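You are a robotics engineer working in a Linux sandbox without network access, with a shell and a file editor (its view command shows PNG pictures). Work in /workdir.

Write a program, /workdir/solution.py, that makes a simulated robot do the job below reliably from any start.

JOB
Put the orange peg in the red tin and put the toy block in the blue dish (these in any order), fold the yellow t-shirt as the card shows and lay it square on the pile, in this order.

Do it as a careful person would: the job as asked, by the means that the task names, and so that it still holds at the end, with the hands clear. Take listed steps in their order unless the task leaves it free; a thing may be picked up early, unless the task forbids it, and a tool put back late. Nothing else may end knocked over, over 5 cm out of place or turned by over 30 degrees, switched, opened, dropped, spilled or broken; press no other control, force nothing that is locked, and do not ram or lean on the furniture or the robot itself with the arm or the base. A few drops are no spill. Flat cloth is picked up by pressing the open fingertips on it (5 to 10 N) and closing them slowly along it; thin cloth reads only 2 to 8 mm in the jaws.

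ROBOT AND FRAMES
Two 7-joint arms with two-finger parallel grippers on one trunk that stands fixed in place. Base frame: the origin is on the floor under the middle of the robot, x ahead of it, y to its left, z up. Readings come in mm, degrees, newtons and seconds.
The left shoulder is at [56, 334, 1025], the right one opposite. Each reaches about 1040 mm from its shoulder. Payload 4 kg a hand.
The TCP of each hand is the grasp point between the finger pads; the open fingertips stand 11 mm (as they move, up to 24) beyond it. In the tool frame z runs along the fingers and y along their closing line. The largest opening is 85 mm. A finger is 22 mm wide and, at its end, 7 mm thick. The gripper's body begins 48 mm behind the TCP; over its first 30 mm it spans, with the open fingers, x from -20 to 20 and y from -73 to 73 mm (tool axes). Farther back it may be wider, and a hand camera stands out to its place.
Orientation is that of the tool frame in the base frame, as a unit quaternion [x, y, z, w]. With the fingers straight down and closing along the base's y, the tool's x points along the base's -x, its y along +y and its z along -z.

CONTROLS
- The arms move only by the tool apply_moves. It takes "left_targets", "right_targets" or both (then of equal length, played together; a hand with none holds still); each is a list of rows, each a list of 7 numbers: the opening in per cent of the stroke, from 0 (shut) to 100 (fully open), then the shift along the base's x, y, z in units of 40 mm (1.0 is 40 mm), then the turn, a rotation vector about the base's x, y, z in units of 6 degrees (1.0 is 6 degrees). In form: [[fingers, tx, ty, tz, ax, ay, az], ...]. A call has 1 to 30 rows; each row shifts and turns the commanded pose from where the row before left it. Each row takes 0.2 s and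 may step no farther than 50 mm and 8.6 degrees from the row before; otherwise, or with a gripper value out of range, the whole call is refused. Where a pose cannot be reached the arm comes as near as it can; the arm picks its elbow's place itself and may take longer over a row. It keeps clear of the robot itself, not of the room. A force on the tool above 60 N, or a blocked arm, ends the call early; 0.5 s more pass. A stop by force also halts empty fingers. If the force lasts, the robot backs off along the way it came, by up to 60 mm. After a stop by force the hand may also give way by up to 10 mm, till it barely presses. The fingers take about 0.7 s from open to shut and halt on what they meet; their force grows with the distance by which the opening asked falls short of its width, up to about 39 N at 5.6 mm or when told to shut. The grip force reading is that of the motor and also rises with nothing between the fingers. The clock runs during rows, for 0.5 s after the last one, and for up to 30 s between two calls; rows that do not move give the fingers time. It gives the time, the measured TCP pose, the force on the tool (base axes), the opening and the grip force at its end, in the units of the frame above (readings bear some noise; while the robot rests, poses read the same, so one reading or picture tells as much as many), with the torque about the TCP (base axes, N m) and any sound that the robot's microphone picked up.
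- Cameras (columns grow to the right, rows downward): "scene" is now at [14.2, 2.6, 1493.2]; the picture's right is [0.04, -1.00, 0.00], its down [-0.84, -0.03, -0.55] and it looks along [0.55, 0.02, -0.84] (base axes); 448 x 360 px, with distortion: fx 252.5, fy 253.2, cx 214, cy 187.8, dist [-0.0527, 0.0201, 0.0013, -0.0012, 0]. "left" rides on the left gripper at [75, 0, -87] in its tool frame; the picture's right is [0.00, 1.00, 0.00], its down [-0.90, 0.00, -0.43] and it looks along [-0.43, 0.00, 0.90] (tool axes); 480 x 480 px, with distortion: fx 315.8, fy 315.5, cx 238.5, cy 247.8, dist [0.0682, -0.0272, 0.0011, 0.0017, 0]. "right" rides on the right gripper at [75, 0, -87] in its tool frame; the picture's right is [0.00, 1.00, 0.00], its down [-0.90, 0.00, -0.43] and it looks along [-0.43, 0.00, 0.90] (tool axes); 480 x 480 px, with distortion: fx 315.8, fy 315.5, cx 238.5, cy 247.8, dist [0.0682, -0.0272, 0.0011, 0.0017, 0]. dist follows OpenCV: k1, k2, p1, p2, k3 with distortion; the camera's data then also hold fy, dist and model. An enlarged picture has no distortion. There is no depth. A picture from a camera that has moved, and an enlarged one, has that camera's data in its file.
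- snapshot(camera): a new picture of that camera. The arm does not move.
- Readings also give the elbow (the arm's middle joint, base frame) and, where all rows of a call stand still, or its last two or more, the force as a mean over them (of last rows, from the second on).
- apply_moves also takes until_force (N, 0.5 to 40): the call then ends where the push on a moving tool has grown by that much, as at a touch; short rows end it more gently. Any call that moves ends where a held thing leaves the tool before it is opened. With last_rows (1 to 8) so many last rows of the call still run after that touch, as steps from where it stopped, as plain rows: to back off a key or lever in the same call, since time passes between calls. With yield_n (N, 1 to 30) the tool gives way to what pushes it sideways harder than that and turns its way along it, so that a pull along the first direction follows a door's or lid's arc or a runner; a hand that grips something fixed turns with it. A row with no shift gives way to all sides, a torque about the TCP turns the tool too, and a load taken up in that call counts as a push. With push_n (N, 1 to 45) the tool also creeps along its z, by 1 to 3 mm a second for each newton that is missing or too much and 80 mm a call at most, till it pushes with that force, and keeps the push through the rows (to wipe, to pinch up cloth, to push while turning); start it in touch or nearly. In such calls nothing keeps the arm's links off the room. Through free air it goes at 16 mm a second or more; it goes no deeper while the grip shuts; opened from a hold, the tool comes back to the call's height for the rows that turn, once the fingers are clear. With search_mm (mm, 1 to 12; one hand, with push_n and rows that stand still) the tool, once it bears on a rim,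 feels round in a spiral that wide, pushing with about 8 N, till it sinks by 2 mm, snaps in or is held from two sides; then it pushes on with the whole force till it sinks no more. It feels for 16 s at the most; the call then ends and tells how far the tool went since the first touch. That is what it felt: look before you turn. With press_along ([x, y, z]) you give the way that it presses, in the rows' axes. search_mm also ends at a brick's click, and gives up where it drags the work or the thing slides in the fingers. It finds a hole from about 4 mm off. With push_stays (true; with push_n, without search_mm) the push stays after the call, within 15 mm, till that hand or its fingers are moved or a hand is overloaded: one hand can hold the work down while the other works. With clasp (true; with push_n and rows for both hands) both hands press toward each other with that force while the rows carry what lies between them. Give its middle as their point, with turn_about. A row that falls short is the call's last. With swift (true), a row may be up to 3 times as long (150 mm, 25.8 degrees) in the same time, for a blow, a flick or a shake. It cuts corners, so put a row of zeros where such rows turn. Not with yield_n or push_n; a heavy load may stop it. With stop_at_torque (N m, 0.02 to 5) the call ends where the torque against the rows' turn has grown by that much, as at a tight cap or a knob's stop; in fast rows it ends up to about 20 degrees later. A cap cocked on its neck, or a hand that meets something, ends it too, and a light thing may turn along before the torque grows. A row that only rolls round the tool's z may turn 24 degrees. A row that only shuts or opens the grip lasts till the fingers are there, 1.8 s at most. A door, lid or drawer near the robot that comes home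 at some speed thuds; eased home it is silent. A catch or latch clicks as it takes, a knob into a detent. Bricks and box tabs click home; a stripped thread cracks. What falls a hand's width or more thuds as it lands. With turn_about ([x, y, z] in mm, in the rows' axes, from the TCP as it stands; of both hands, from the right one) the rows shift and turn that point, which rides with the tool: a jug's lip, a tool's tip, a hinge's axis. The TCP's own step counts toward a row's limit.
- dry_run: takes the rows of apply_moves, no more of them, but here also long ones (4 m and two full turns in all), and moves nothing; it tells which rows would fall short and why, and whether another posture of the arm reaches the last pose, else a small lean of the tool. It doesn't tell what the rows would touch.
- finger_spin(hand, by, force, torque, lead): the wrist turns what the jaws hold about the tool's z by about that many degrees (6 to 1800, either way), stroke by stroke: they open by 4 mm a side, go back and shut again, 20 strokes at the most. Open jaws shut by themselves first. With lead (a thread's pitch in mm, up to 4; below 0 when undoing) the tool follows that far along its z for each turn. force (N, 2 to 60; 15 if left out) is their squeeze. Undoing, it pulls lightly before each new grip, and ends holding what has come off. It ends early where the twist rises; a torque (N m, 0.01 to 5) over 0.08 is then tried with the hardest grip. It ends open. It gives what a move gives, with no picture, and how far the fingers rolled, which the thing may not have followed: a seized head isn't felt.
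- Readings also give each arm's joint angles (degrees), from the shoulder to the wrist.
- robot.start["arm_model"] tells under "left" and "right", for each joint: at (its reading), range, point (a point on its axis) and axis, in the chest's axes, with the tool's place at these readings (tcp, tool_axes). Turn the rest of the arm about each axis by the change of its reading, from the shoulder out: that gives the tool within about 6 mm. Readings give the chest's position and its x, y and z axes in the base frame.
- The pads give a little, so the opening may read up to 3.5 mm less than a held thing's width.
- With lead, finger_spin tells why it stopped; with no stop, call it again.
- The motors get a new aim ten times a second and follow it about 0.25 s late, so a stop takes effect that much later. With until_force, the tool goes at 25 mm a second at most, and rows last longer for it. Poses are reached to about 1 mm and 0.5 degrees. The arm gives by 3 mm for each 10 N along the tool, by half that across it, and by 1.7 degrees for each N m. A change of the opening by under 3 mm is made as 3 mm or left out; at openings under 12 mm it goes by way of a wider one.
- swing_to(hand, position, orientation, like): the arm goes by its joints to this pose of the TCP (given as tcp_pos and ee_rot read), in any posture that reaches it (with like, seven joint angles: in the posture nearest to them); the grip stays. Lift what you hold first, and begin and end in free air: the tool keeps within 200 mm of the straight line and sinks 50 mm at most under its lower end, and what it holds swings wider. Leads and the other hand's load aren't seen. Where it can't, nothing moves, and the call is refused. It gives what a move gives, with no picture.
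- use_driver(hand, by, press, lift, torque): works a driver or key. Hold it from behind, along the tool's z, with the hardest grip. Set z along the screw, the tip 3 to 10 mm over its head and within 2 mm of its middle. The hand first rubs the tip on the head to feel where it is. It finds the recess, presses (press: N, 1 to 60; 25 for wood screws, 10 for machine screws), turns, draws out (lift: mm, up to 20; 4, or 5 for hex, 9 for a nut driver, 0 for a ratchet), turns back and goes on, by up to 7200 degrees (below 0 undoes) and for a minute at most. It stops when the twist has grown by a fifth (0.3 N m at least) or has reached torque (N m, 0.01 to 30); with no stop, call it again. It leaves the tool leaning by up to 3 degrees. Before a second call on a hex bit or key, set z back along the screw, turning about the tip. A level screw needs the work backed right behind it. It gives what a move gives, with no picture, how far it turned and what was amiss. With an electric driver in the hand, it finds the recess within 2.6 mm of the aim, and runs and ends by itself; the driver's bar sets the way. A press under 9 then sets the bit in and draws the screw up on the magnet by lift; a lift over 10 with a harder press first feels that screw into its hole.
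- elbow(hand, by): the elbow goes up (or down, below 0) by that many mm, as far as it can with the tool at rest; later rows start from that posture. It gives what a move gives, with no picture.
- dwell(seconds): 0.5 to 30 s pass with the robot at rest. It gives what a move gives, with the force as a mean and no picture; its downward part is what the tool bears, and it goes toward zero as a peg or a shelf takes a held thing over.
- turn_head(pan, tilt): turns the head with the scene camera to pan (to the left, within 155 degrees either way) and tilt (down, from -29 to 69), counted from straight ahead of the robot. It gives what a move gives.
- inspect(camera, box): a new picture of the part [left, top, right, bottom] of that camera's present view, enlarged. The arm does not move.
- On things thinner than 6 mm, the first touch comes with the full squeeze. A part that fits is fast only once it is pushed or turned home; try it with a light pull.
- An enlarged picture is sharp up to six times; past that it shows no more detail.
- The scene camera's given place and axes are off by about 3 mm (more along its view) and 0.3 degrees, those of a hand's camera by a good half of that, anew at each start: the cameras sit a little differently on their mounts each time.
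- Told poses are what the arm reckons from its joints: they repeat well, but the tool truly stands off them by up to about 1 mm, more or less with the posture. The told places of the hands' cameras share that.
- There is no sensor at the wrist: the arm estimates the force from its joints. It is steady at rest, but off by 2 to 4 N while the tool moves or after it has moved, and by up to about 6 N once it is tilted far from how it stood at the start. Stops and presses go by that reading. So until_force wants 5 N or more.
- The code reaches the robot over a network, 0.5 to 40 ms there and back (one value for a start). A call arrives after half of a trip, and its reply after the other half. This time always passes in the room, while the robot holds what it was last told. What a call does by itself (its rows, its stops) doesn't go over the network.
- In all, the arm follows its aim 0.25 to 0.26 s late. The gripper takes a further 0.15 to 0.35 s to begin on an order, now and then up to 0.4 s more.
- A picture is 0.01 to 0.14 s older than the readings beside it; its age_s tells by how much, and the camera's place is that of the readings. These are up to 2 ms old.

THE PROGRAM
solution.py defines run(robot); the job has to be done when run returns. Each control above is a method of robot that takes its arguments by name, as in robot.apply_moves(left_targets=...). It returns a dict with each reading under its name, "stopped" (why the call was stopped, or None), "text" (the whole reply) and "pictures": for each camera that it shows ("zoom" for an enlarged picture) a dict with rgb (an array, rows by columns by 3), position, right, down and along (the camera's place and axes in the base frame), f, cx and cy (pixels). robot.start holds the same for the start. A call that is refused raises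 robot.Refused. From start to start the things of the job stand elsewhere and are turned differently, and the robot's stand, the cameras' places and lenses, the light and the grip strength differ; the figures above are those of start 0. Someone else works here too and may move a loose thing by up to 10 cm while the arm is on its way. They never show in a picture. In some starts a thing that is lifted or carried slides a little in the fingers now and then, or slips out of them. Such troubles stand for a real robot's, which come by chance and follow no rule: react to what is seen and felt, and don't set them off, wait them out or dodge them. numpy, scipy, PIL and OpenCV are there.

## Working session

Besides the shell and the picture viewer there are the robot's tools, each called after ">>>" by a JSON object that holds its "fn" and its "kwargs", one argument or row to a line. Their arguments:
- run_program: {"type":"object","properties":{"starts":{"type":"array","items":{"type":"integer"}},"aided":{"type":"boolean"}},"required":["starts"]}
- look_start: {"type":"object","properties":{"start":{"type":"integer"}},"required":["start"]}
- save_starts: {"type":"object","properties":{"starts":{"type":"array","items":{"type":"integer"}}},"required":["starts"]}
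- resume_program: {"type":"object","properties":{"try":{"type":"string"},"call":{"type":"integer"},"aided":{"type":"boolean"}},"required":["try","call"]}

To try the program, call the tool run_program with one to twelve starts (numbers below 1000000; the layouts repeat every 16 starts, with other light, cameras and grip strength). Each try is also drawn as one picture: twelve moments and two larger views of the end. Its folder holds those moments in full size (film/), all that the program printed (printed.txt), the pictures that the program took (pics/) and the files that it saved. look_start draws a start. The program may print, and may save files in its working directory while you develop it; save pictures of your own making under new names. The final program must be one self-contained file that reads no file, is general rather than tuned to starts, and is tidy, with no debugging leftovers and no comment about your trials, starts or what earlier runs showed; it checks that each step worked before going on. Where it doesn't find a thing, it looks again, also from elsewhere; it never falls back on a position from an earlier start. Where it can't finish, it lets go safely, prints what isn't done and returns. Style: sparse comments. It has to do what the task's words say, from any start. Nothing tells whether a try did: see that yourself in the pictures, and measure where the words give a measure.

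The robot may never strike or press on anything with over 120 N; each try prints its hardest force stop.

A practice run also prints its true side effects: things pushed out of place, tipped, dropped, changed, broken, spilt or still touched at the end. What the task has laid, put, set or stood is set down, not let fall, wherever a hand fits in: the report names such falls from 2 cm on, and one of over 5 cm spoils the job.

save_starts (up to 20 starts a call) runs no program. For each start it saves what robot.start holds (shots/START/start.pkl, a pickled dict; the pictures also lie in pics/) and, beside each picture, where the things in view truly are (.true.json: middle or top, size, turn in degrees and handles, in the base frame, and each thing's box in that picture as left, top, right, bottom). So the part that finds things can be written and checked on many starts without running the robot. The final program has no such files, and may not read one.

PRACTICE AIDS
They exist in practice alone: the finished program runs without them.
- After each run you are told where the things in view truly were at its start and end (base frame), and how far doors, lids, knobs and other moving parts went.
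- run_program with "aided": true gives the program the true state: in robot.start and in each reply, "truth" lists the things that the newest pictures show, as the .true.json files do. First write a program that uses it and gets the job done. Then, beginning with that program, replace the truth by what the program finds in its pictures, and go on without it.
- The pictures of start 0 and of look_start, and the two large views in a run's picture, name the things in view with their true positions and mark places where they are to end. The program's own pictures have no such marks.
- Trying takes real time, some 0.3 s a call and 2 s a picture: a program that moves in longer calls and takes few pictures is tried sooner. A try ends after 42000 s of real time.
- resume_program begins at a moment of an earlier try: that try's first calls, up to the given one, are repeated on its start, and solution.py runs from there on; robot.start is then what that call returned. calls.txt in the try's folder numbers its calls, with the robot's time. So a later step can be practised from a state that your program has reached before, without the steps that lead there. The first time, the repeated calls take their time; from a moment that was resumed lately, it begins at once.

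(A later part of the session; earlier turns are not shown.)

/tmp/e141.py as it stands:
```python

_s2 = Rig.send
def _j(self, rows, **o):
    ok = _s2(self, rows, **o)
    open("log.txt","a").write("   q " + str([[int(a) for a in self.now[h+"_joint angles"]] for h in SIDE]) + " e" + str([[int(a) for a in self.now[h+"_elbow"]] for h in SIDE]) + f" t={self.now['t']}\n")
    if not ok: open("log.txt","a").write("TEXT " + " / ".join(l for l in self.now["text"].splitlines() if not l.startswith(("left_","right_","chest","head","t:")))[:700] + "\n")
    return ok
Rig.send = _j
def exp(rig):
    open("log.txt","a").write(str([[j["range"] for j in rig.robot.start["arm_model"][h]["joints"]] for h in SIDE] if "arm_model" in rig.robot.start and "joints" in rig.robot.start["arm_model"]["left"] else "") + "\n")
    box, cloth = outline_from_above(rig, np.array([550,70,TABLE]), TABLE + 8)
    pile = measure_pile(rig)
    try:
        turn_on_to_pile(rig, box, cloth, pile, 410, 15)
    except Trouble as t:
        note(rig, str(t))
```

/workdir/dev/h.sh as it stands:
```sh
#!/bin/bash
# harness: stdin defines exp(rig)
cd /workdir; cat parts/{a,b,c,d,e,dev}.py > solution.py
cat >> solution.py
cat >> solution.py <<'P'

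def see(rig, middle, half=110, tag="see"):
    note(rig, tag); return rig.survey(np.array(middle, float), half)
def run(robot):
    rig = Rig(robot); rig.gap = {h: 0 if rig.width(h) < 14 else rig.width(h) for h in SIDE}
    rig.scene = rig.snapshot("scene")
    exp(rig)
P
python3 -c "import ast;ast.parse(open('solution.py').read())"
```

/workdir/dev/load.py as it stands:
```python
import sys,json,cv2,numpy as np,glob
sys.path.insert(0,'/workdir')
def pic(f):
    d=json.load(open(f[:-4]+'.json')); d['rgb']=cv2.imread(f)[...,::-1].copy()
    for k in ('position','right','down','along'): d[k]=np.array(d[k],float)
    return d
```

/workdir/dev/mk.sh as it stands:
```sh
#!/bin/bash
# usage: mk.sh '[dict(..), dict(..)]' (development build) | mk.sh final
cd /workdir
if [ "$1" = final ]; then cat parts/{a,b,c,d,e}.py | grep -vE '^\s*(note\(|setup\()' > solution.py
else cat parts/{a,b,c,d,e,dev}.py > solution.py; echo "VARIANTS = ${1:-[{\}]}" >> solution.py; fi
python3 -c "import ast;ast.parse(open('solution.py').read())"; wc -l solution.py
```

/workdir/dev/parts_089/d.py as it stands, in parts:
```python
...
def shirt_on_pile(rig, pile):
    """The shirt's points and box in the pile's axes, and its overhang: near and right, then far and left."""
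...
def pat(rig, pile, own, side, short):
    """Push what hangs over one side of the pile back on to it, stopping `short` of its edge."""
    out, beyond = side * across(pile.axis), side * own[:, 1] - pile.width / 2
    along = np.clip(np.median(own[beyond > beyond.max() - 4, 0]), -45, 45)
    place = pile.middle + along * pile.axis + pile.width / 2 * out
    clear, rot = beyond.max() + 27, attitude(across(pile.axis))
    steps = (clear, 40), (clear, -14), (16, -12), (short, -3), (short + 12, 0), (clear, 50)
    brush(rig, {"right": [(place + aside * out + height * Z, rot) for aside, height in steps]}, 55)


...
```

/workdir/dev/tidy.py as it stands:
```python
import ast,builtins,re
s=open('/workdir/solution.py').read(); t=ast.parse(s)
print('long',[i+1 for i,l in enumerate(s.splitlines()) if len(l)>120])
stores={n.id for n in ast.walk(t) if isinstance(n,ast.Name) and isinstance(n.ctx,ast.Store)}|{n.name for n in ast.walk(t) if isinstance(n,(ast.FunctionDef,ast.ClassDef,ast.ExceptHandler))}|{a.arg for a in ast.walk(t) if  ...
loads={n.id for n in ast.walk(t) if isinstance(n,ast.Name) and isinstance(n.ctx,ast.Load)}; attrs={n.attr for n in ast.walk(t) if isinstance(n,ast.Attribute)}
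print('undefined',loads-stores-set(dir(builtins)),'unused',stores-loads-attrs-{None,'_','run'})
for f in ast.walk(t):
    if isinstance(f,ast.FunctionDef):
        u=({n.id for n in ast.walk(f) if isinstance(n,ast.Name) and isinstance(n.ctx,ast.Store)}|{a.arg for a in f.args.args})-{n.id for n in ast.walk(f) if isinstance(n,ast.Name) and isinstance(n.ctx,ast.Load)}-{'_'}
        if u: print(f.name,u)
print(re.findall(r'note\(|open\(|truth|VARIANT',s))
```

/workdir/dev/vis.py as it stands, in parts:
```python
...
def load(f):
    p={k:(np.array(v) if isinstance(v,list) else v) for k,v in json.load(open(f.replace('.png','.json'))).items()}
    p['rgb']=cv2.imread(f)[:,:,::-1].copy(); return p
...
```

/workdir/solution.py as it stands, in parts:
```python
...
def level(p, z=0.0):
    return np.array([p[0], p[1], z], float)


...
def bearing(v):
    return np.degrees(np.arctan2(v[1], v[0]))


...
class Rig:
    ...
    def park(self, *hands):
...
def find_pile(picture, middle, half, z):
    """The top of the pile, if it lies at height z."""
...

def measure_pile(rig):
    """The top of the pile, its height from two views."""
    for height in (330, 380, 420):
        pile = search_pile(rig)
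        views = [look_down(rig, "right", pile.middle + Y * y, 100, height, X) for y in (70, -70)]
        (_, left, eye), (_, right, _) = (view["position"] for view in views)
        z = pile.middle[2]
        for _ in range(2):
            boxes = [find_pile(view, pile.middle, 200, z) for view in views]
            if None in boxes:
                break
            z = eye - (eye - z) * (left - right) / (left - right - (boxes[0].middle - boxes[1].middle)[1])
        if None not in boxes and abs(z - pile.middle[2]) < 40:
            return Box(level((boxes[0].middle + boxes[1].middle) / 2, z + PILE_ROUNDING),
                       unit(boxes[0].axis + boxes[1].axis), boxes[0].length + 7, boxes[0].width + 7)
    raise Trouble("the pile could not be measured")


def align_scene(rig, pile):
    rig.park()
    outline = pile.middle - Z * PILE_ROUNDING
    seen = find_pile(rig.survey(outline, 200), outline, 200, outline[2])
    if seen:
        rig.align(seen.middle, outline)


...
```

```bash
cd /workdir && grep -n "def measure_pile\|def align_scene" parts/*.py && python3 - <<'E'
import glob
for f in glob.glob('parts/[a-e].py'):
    s=open(f).read()
    if 'def measure_pile' in s:
        a='''def align_scene(rig, pile):
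    rig.park()
'''
        assert a in s; s=s.replace(a,'def align_scene(rig, pile):\n')
        a='''        (_, left, eye), (_, right, _) ='''
        assert s.count(a)==1; s=s.replace(a,'''        # So near the body the shoulder can flip over; parking restores the posture.
        rig.park()
'''+a)
        open(f,'w').write(s)
E
dev/mk.sh final; sed -n 378,387p solution.py; sed -n 466,498p solution.py; python3 - <<'E'
import sys,json,pickle; sys.path[:0]=['/workdir','/workdir/dev']
from load import *
from solution import *
for r in sorted(glob.glob('/workdir/runs/089*')+glob.glob('/workdir/runs/080*')):
    n=int(r.split('start')[-1])
    T={t['name']:t for t in json.load(open(f'/workdir/shots/{n%16}/pics/000_scene.true.json'))['things'] if 'centre' in t}['folded green t-shirt']
    m=level(T['centre'],801)
    V=[p for p in map(pic,sorted(glob.glob(r+'/pics/*right.png'))[-9:]) if abs(p['right'][1])>.95 and abs(p['position'][1]-m[1])<100 and p['position'][2]>1020][-2:]
    (_, left, eye), (_, right, _) = (v["position"] for v in V); z=800
    for _ in range(2):
        b=[find_pile(v,m,200,z) for v in V]; z=eye-(eye-z)*(left-right)/(left-right-(b[0].middle-b[1].middle)[1])
    c=(b[0].middle+b[1].middle)/2-m
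    print(n,c[:2].round(1),round(z+12),'%.0f x %.0f'%(b[0].length+7,b[0].width+7),'near %.0f far %.0f'%(c[0]-b[0].length/2-3.5,c[0]+b[0].length/2+3.5),'%.1f'%bearing(b[0].axis+b[1].axis),T['size'] if 'size' in T else '')
E
python3 dev/ba.py 2 089:139
```

```text
parts/c.py:44:def measure_pile(rig):
parts/c.py:62:def align_scene(rig, pile):
1248 solution.py
def find_pile(picture, middle, half, z):
    """The top of the pile, if it lies at height z."""
    plan = Plan(picture, middle, half, z)
    for blob in blobs(morph(plan.mask("green"), cv2.MORPH_CLOSE, 3), 8):
        box = box_round(plan.points(blob)).along(X)
        if min(box.length, box.width) > 120:
            return box
    return None


def shoulder_line(hand, point):
    return unit(level(point - [56, 334 * SIDE[hand], 0]))


def look_down(rig, hand, middle, radius, height, facing=None):
    """A picture from the hand's camera, from straight above, with the fingers out of the way."""
    facing = shoulder_line(hand, middle) if facing is None else facing
    rot = attitude(facing, 25)
    tip = level(middle, TABLE + height - 132) - facing * max(radius - 10, 35)
    rig.travel({hand: (within_reach(hand, tip, rot), rot)}, tip[2])
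    return rig.snapshot(hand)


def search(rig, finder, name, sides=(1, -1, 0)):
    """finder(picture, middle, half), tried over the table with the scene camera and then with the hands."""
    rig.park()
    for side in sides:
        middle = np.array([620, 340 * side, TABLE])
        found = finder(rig.survey(middle, 260), middle, 280)
        if found:
            return found
    for side in sides:
        hand = "left" if side >= 0 else "right"
        for x in (520, 690):
            middle = np.array([x, 340 * side, TABLE])
            found = finder(look_down(rig, hand, middle, 70, 360, X), middle, 280)
            if found:
                return found
        rig.park(hand)
    raise Trouble(f"the {name} was not found")


def search_for(rig, kind, side):
126 [-0.7 -0.8] 804 200 x 183 near -100 far 99 0.3 [180.0, 199.0, 20.0]
127 [-3.5 -0.8] 799 196 x 179 near -102 far 94 0.0 [180.0, 199.0, 20.0]
128 [-2.  -3.2] 800 199 x 182 near -102 far 98 0.0 [180.0, 199.0, 20.0]
130 [-1.8 -1.5] 804 199 x 183 near -101 far 98 0.0 [180.0, 199.0, 20.0]
131 [-2.5 -1.5] 804 199 x 181 near -102 far 97 0.0 [180.0, 199.0, 20.0]
132 [-2.  -1.2] 799 198 x 181 near -101 far 97 0.0 [180.0, 199.0, 20.0]
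133 [-0.9 -0. ] 802 198 x 181 near -100 far 98 0.3 [180.0, 199.0, 20.0]
134 [-2.  -0.2] 803 198 x 181 near -101 far 97 0.0 [180.0, 199.0, 20.0]
135 [-2.2 -1.5] 800 198 x 180 near -101 far 97 0.0 [180.0, 199.0, 20.0]
136 [-2.8  0.2] 797 197 x 180 near -101 far 96 0.0 [180.0, 199.0, 20.0]
137 [ 0.8 -2.3] 800 198 x 181 near -98 far 100 1.0 [180.0, 199.0, 20.0]
138 [-3.5 -1.8] 800 198 x 180 near -102 far 96 0.0 [180.0, 199.0, 20.0]
139 [-5.2 -2.8] 801 197 x 181 near -104 far 93 0.0 [180.0, 199.0, 20.0]
140 [-1.1 -2.8] 802 199 x 183 near -101 far 98 4.3 [180.0, 199.0, 20.0]
141 [-2.2 -1.8] 798 198 x 180 near -101 far 97 0.0 [180.0, 199.0, 20.0]
142 [-1.5  0. ] 797 198 x 181 near -100 far 98 0.0 [180.0, 199.0, 20.0]
143 [-1.  -3.2] 799 199 x 181 near -100 far 98 0.0 [180.0, 199.0, 20.0]
144 [-3.  -3.5] 799 199 x 182 near -102 far 96 0.0 [180.0, 199.0, 20.0]
146 [-0.2 -3. ] 800 200 x 182 near -100 far 100 0.0 [180.0, 199.0, 20.0]
147 [ 2.3 -3. ] 800 200 x 182 near -98 far 102 1.0 [180.0, 199.0, 20.0]
148 [-2.5 -2.2] 802 198 x 181 near -102 far 96 0.0 [180.0, 199.0, 20.0]
149 [ 0.5 -2.2] 802 199 x 182 near -99 far 100 0.0 [180.0, 199.0, 20.0]
150 [-2. -2.] 803 199 x 181 near -102 far 98 0.0 [180.0, 199.0, 20.0]
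151 [-0.5 -1. ] 803 197 x 181 near -99 far 98 0.0 [180.0, 199.0, 20.0]
089:139 258 near/far/right/left [-8  8 -2 -9] 198 x 168 turn -1 fill 0.92
089:139 268 near/far/right/left [-10   8  -1  -5] 198 x 174 turn 0 fill 0.91
```

```bash
cd /workdir && python3 dev/tidy.py; sed -i 's/^        turn_on_to_pile(rig, box, cloth, pile, 410, 15)/        if turn_on_to_pile(rig, box, cloth, pile, 410, 15): finish_on_pile(rig, pile)/' /tmp/e141.py && dev/h.sh < /tmp/e141.py
```

```text
long []
undefined set() unused {'__init__', 'HEM_CORNER', 'NECK', 'ARMPIT'}
[]
```

>>> {"fn": "resume_program", "kwargs": {
  "try": "089_start141",
  "call": 189
}}

```text
start 141: the program ran to its end; ended at 406 s after 71 calls; force stops 0; side effects: none; picture: runs/091_start141/film.png
truly, at the start (base frame, mm): orange peg middle [599.0, 328.0, 748.0], turned 24.0 degrees; red tin top [568.0, 482.0, 744.0], turned -106.0 degrees; toy block middle [725.0, -206.0, 756.0], turned 108.0 degrees; blue dish top [695.0, -320.0, 744.0], turned -90.0 degrees; yellow t-shirt middle [625.0, 90.0, 742.0], its own corners (two of the hem, then the upper outer ends) [[420.0, 241.0, 742.0], [420.0, -61.0, 743.0], [726.0, -140.0, 743.0], [726.0, 320.0, 743.0]], the middle of its top edge [805.0, 90.0, 742.0], 100% lying open; folded green t-shirt middle [530.0, -280.0, 791.0], turned -90.0 degrees; folded cream t-shirt middle [532.0, -275.0, 770.0], turned -89.0 degrees; folded blue t-shirt middle [527.0, -281.0, 750.0], turned -91.0 degrees; blue dish middle [695.0, -320.0, 750.0], turned -90.0 degrees; red tin middle [568.0, 482.0, 760.0], turned -106.0 degrees
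truly, at the end (base frame, mm): orange peg middle [570.0, 481.0, 752.0], turned 15.0 degrees; red tin top [568.0, 482.0, 744.0], turned -106.0 degrees; toy block middle [694.0, -322.0, 760.0], turned 91.0 degrees; blue dish top [695.0, -320.0, 744.0], turned -90.0 degrees; yellow t-shirt middle [517.0, -283.0, 813.0], its own corners (two of the hem, then the upper outer ends) [[600.0, -280.0, 810.0], [585.0, -317.0, 809.0], [524.0, -243.0, 816.0], [537.0, -319.0, 813.0]], the middle of its top edge [613.0, -285.0, 805.0], 27% lying open; folded green t-shirt middle [531.0, -287.0, 791.0], turned -90.0 degrees; folded cream t-shirt middle [532.0, -275.0, 770.0], turned -89.0 degrees; folded blue t-shirt middle [527.0, -282.0, 750.0], turned -91.0 degrees; red tin middle [568.0, 482.0, 760.0], turned -106.0 degrees; blue dish middle [695.0, -320.0, 750.0], turned -90.0 degrees
```

```bash
cd /workdir && dev/mk.sh final; sed 's/ e\[\[.*\]\]//' runs/091*/log.txt | cut -c1-130; python3 dev/fin2.py 091
```

```text
1248 solution.py

   q [[-30, 19, 2, 92, 0, 67, 33], [23, 35, 7, 83, -33, 58, 90]] t=291.7
   q [[-30, 19, 2, 92, 0, 67, 33], [-1, 23, 44, 92, -17, 70, 49]] t=295.8
   q [[-30, 19, 2, 92, 0, 67, 33], [63, 2, 38, 128, 19, 27, -41]] t=298.7
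   q [[-30, 19, 2, 92, 0, 67, 33], [59, -4, 62, 132, 6, 24, -2]] t=300.5
   q [[-30, 19, 2, 92, 0, 67, 33], [9, 29, 63, 93, -26, 74, 59]] t=303.2
q right [ 10.  29.  64.  94. -27.  74.  59.] t=303.2 rt=13 
   q [[-30, 19, 2, 92, 0, 67, 33], [9, 28, 63, 93, -26, 74, 58]] t=303.9
   q [[-32, 43, -42, 115, -26, 23, 126], [-4, 42, -42, 117, -9, 0, 80]] t=311.6
   q [[-32, 43, -42, 115, -26, 23, 126], [-4, 42, -42, 117, -9, 0, 80]] t=312.9
   q [[-31, 49, -45, 122, -26, 10, 128], [3, 46, -39, 120, -9, -10, 79]] t=314.3
   q [[-31, 55, -45, 122, -24, 4, 130], [4, 52, -37, 121, -7, -16, 79]] t=315.6
   q [[-31, 57, -45, 122, -24, 4, 130], [4, 54, -37, 120, -7, -16, 79]] t=316.9
down t=316.9 rt=33  | l [462, 128, 751] F[1, -1, 1] w70.7 | r [451, 51, 749] F[-5, -2, 9] w71.7
   q [[-28, 57, -42, 116, -23, 8, 129], [1, 55, -37, 115, -4, -11, 80]] t=320.1
shut t=320.1 rt=78  | l [498, 123, 750] F[2, -1, 8] w8.2 | r [491, 51, 752] F[-2, -2, 6] w6.1
   q [[-28, 56, -42, 116, -23, 9, 128], [2, 54, -37, 115, -5, -10, 79]] t=321.3
   q [[-24, 45, -38, 109, -24, 24, 118], [0, 46, -38, 108, -7, 6, 75]] t=322.6
behind 0 t=322.6 rt=120  | l [516, 122, 820] F[1, -2, 1] w7.5 | r [510, 48, 820] F[0, -1, 0] w4.4
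   q [[39, 31, -15, 85, -17, 33, 42], [-64, 22, -44, 109, -21, 64, 113]] t=328.4
hang t=328.4 rt=199  | l [406, -240, 973] F[1, -2, 1] w7.5 | r [407, -320, 973] F[-1, 0, -1] w4.4
   q [[23, 72, -25, 40, -24, 66, 50], [-31, 64, -28, 62, -9, 86, 86]] t=331.9
laid 10.5 t=331.9 rt=262  | l [546, -241, 819] F[2, -1, 5] w7.1 | r [546, -321, 817] F[0, -1, 5] w4.4
   q [[24, 74, -24, 34, -23, 69, 48], [-30, 66, -27, 59, -9, 88, 85]] t=332.8
laid 5.5 t=332.8 rt=286  | l [556, -239, 817] F[0, -2, 4] w7.1 | r [557, -320, 815] F[-2, 0, 6] w4.8
   q [[24, 76, -24, 31, -23, 71, 49], [-29, 66, -27, 57, -9, 88, 85]] t=333.8
laid 2.5 t=333.8 rt=309  | l [565, -239, 816] F[-2, -1, 8] w7.5 | r [565, -321, 816] F[-2, 0, 4] w4.8
   q [[23, 76, -25, 32, -24, 69, 50], [-28, 67, -27, 55, -9, 89, 85]] t=334.6
laid -0.5 t=334.6 rt=328  | l [572, -239, 816] F[-3, -1, 6] w7.5 | r [572, -320, 816] F[-2, -1, 5] w4.8
   q [[26, 62, -21, 57, -18, 44, 56], [-36, 55, -32, 79, -9, 63, 97]] t=335.8
   q [[26, 63, -22, 56, -18, 45, 56], [-36, 56, -32, 79, -9, 64, 97]] t=337.9
   q [[26, 64, -21, 54, -18, 46, 57], [-36, 56, -32, 78, -8, 62, 97]] t=338.6
   q [[26, 65, -20, 50, -17, 48, 55], [-35, 58, -32, 74, -8, 65, 96]] t=339.4
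   q [[26, 67, -21, 46, -18, 51, 56], [-34, 59, -32, 71, -8, 66, 96]] t=340.4
   q [[26, 68, -20, 42, -17, 53, 55], [-33, 60, -31, 69, -8, 68, 95]] t=341.3
   q [[26, 70, -19, 39, -17, 56, 55], [-32, 60, -31, 66, -8, 69, 94]] t=342.3
   q [[28, 61, -18, 47, -14, 47, 56], [-36, 53, -35, 73, -9, 62, 98]] t=343.6
   q [[28, 59, -18, 45, -13, 51, 54], [-36, 51, -35, 72, -9, 65, 97]] t=345.5
   q [[-19, 19, 17, 92, -6, 68, 38], [-35, 20, -4, 91, 1, 68, 30]] t=350.4
   q [[-19, 19, 17, 92, -6, 68, 38], [-39, 32, -30, 79, -8, 77, 104]] t=353.8
look [12. -4. -1. 16.] t=353.8 rt=471  | r [529, -372, 988] F[-1, -1, -2] w40.5
   q [[-19, 19, 17, 92, -6, 68, 38], [-39, 32, -30, 79, -8, 77, 104]] t=355.1
   q [[28, 53, -21, 68, -14, 34, 57], [-41, 46, -32, 91, -15, 55, 110]] t=359.7
   q [[27, 56, -22, 70, -14, 31, 59], [-41, 49, -32, 92, -14, 52, 112]] t=360.9
   q [[27, 56, -22, 70, -14, 31, 59], [-41, 50, -32, 92, -14, 51, 112]] t=362.6
stroke t=362.6 rt=505  | l [544, -238, 822] F[1, -1, 3] w29.9 | r [545, -324, 816] F[0, -1, 2] w30.3
   q [[25, 56, -24, 72, -14, 29, 61], [-39, 53, -31, 85, -13, 55, 111]] t=364.5
   q [[25, 52, -23, 71, -13, 34, 58], [-40, 49, -31, 84, -13, 59, 109]] t=365.4
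   q [[-22, 20, 14, 92, -5, 68, 37], [-32, 19, 0, 92, 0, 68, 31]] t=369.9
   q [[-22, 19, 14, 92, -5, 68, 37], [-36, 32, -26, 78, -10, 78, 106]] t=373.2
look [ 2. -3. -1. 18.] t=373.2 rt=559  | r [529, -371, 987] F[0, -1, 0] w30.3
   q [[-22, 19, 14, 92, -5, 68, 37], [-36, 32, -26, 78, -10, 78, 106]] t=374.7
   q [[-22, 19, 14, 92, -5, 68, 37], [11, 34, -17, 97, 12, 49, 55]] t=377.0
   q [[-22, 19, 14, 92, -5, 68, 37], [10, 34, -18, 96, 13, 51, 55]] t=381.1
   q [[-22, 19, 14, 92, -5, 68, 37], [10, 31, -19, 94, 12, 56, 56]] t=383.0
   q [[-22, 19, 14, 92, -5, 68, 37], [-27, 20, 7, 91, -3, 68, 34]] t=386.4
   q [[-22, 19, 14, 92, -5, 68, 37], [-32, 30, -18, 79, -14, 78, 109]] t=389.7
look [ 2.  4. -1. 10.] t=389.7 rt=587  | r [530, -371, 987] F[-1, -2, 0] w40.5
   q [[-22, 19, 14, 92, -5, 68, 37], [-32, 30, -18, 79, -14, 78, 109]] t=391.0
   q [[-22, 19, 14, 92, -5, 68, 37], [14, 33, -11, 97, 8, 49, 60]] t=393.2
   q [[-22, 19, 14, 92, -5, 68, 37], [13, 32, -12, 97, 8, 50, 60]] t=397.2
   q [[-22, 19, 14, 92, -5, 68, 37], [13, 30, -11, 94, 6, 55, 62]] t=399.1
   q [[-22, 19, 14, 92, -5, 68, 37], [-20, 20, 15, 92, -5, 68, 37]] t=402.6
   q [[-22, 19, 14, 92, -5, 68, 37], [-27, 29, -9, 79, -19, 80, 113]] t=405.9
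look [ 1.  4. -1.  9.] t=405.9 rt=612  | r [529, -372, 988] F[0, -2, 0] w40.5
141 near/far/right/left [ 0 -4  6  5] 191 x 189 turn -4 fill 0.88
```

```bash
cd /workdir && grep snapshot runs/091_start141/calls.txt | tail -4; python3 - <<'E'
f='parts/d.py'; s=open(f).read()
a="(clear, 40), (clear, -14), (16, -12), (short, -3), (short + 12, 0), (clear, 50)"
assert a in s; open(f,'w').write(s.replace(a,"(clear, 40), (clear, -10), (22, -10), (16, 0), (short, 1), (short + 12, 3), (clear, 50)"))
E
cat > /tmp/p2.py <<'E'

def exp(rig):
    pile = PILE
    own, box, over = shirt_on_pile(rig, pile)
    for _ in range(3):
        right, left = over[:, 1]
        if max(right, left) < 9 or abs(left - right) < 5:
            break
        pat(rig, pile, own, np.sign(left - right), np.clip((right + left) / 2 - 8, 0, 8))
        own, box, over = shirt_on_pile(rig, pile)
    rig.park()
E
(cat /tmp/p2.py; echo "PILE=Box(np.array([528.3,-281.8,798.]),X,198,180)") | dev/h.sh
```

```text
237 353.8 s snapshot
246 373.2 s snapshot
253 389.7 s snapshot
260 405.9 s snapshot
```

>>> {"fn": "resume_program", "kwargs": {
  "try": "091_start141",
  "call": 246
}}

```text
start 141: the program ran to its end; ended at 432 s after 26 calls; force stops 0; side effects: none; picture: runs/092_start141/film.png
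truly, at the start (base frame, mm): orange peg middle [599.0, 328.0, 748.0], turned 24.0 degrees; red tin top [568.0, 482.0, 744.0], turned -106.0 degrees; toy block middle [725.0, -206.0, 756.0], turned 108.0 degrees; blue dish top [695.0, -320.0, 744.0], turned -90.0 degrees; yellow t-shirt middle [625.0, 90.0, 742.0], its own corners (two of the hem, then the upper outer ends) [[420.0, 241.0, 742.0], [420.0, -61.0, 743.0], [726.0, -140.0, 743.0], [726.0, 320.0, 743.0]], the middle of its top edge [805.0, 90.0, 742.0], 100% lying open; folded green t-shirt middle [530.0, -280.0, 791.0], turned -90.0 degrees; folded cream t-shirt middle [532.0, -275.0, 770.0], turned -89.0 degrees; folded blue t-shirt middle [527.0, -281.0, 750.0], turned -91.0 degrees; blue dish middle [695.0, -320.0, 750.0], turned -90.0 degrees; red tin middle [568.0, 482.0, 760.0], turned -106.0 degrees
truly, at the end (base frame, mm): orange peg middle [570.0, 481.0, 752.0], turned 15.0 degrees; red tin top [568.0, 482.0, 744.0], turned -106.0 degrees; toy block middle [694.0, -322.0, 760.0], turned 91.0 degrees; blue dish top [695.0, -320.0, 744.0], turned -90.0 degrees; yellow t-shirt middle [517.0, -277.0, 814.0], its own corners (two of the hem, then the upper outer ends) [[599.0, -274.0, 810.0], [585.0, -310.0, 810.0], [524.0, -237.0, 817.0], [537.0, -313.0, 813.0]], the middle of its top edge [613.0, -279.0, 805.0], 27% lying open; red tin middle [568.0, 482.0, 760.0], turned -106.0 degrees; folded green t-shirt middle [531.0, -280.0, 791.0], turned -90.0 degrees; folded cream t-shirt middle [532.0, -275.0, 770.0], turned -89.0 degrees; folded blue t-shirt middle [527.0, -281.0, 750.0], turned -91.0 degrees; blue dish middle [695.0, -320.0, 750.0], turned -90.0 degrees
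```

```bash
cd /workdir && (cat /tmp/p2.py; echo "PILE=Box(np.array([578,-331.5,804.]),X,199,181)") | dev/h.sh
```

```text
(no output)
```

>>> {"fn": "resume_program", "kwargs": {
  "try": "080_start131",
  "call": 228
}}

```text
start 131: the program ran to its end; ended at 407 s after 11 calls; force stops 0; side effects: none; picture: runs/093_start131/film.png
truly, at the start (base frame, mm): orange peg middle [500.0, 358.0, 748.0], turned 108.0 degrees; red tin top [705.0, 385.0, 744.0], turned -90.0 degrees; toy block middle [663.0, -162.0, 756.0], turned 6.0 degrees; blue dish top [745.0, -370.0, 744.0], turned -90.0 degrees; yellow t-shirt middle [688.0, 54.0, 742.0], its own corners (two of the hem, then the upper outer ends) [[482.0, 203.0, 742.0], [484.0, -98.0, 743.0], [790.0, -176.0, 743.0], [787.0, 285.0, 743.0]], the middle of its top edge [868.0, 55.0, 742.0], 100% lying open; folded green t-shirt middle [580.0, -330.0, 791.0], turned -90.0 degrees; folded cream t-shirt middle [582.0, -325.0, 770.0], turned -89.0 degrees; folded blue t-shirt middle [577.0, -331.0, 750.0], turned -91.0 degrees; red tin middle [705.0, 385.0, 760.0], turned -90.0 degrees; blue dish middle [745.0, -370.0, 750.0], turned -90.0 degrees
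truly, at the end (base frame, mm): orange peg middle [708.0, 384.0, 752.0], turned -176.0 degrees; red tin top [705.0, 385.0, 744.0], turned -90.0 degrees; toy block middle [742.0, -370.0, 760.0], turned 87.0 degrees; blue dish top [745.0, -370.0, 744.0], turned -90.0 degrees; yellow t-shirt middle [575.0, -328.0, 813.0], its own corners (two of the hem, then the upper outer ends) [[663.0, -301.0, 810.0], [635.0, -406.0, 815.0], [585.0, -274.0, 812.0], [583.0, -363.0, 817.0]], the middle of its top edge [670.0, -330.0, 808.0], 28% lying open; folded green t-shirt middle [581.0, -330.0, 791.0], turned -90.0 degrees; folded cream t-shirt middle [582.0, -325.0, 770.0], turned -89.0 degrees; folded blue t-shirt middle [577.0, -331.0, 750.0], turned -91.0 degrees; red tin middle [705.0, 385.0, 760.0], turned -90.0 degrees; blue dish middle [745.0, -370.0, 750.0], turned -90.0 degrees
```

```bash
cd /workdir && dev/mk.sh final; cat runs/09[23]*/log.txt | cut -c1-100; python3 dev/ba.py 3 092:141 093:131
```

```text
1248 solution.py
look [ 0. -3. -0. 18.] t=379.9 rt=565  | r [529, -371, 988] F[-1, -1, -1] w30.3
look [ 0. -3. -0. 14.] t=396.2 rt=592  | r [529, -371, 988] F[1, -2, -1] w40.5
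look [ 0. -2. -0. 13.] t=412.4 rt=614  | r [530, -371, 987] F[0, -2, 0] w40.5
look [ 0. -3. -0. 13.] t=428.6 rt=634  | r [529, -372, 987] F[-1, -2, 0] w40.5
look [-8. 14.  0.  7.] t=387.6 rt=5  | r [579, -421, 987] F[-2, -5, 0] w30.4
look [-8.  7.  0.  7.] t=403.8 rt=28  | r [578, -421, 988] F[-3, -2, 1] w40.4
092:141 299 near/far/right/left [ 2 -6 -1 10] 191 x 187 turn -4 fill 0.88
092:141 306 near/far/right/left [ 0 -4 -1  9] 191 x 187 turn -4 fill 0.88
092:141 314 near/far/right/left [ 2 -4 -1  9] 191 x 187 turn -4 fill 0.88
093:131 271 near/far/right/left [-6 -2 17  7] 191 x 197 turn -6 fill 0.90
093:131 278 near/far/right/left [-6  0 10  7] 189 x 195 turn -2 fill 0.91
```

View /tmp/a.png

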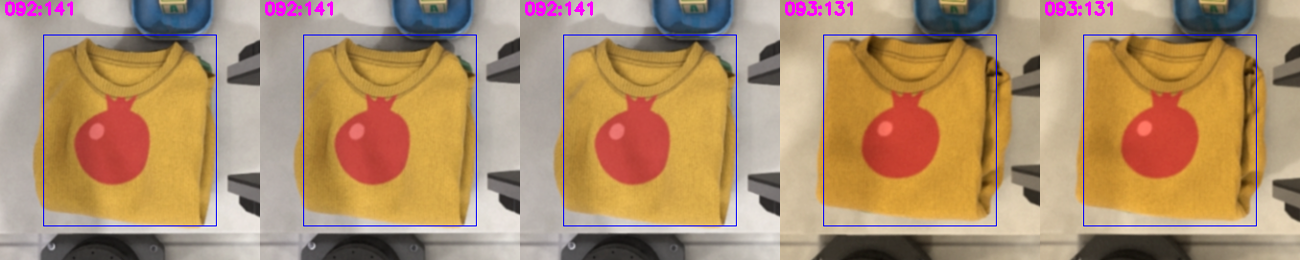

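```bash
cd /workdir && python3 dev/tidy.py; grep -n "note(\|open(\|print(\|#" solution.py; cp solution.py dev/final_094.py; cp -r parts dev/parts_094
```

```text
long []
undefined set() unused {'NECK', '__init__', 'ARMPIT', 'HEM_CORNER'}
[]
28:# Geometry
73:# Motion
221:# Seeing
223:# Log ratios (red/green, green/blue) against the white of the table.
398:# Half of a t-shirt's outline: from the hem along the shirt, and out from its middle.
464:# Looking for things
511:        # So near the body the shoulder can flip over; parking restores the posture.
546:# The peg and the block
641:# Handling cloth
717:    # The inner finger stays where it is, so that the shirt isn't dragged.
808:# The t-shirt
878:        # Dragging the hem spreads its corners; the last swing of the jaws tips the collar toward the robot.
1051:    # It is laid short at first, because cloth can be drawn on but not pushed back.
1074:    # The longer the folded shirt, the farther back its hem lies, and the pinch has to take that too.
1212:# The job
1237:        print(f"Not done: {name} ({trouble}).")
```

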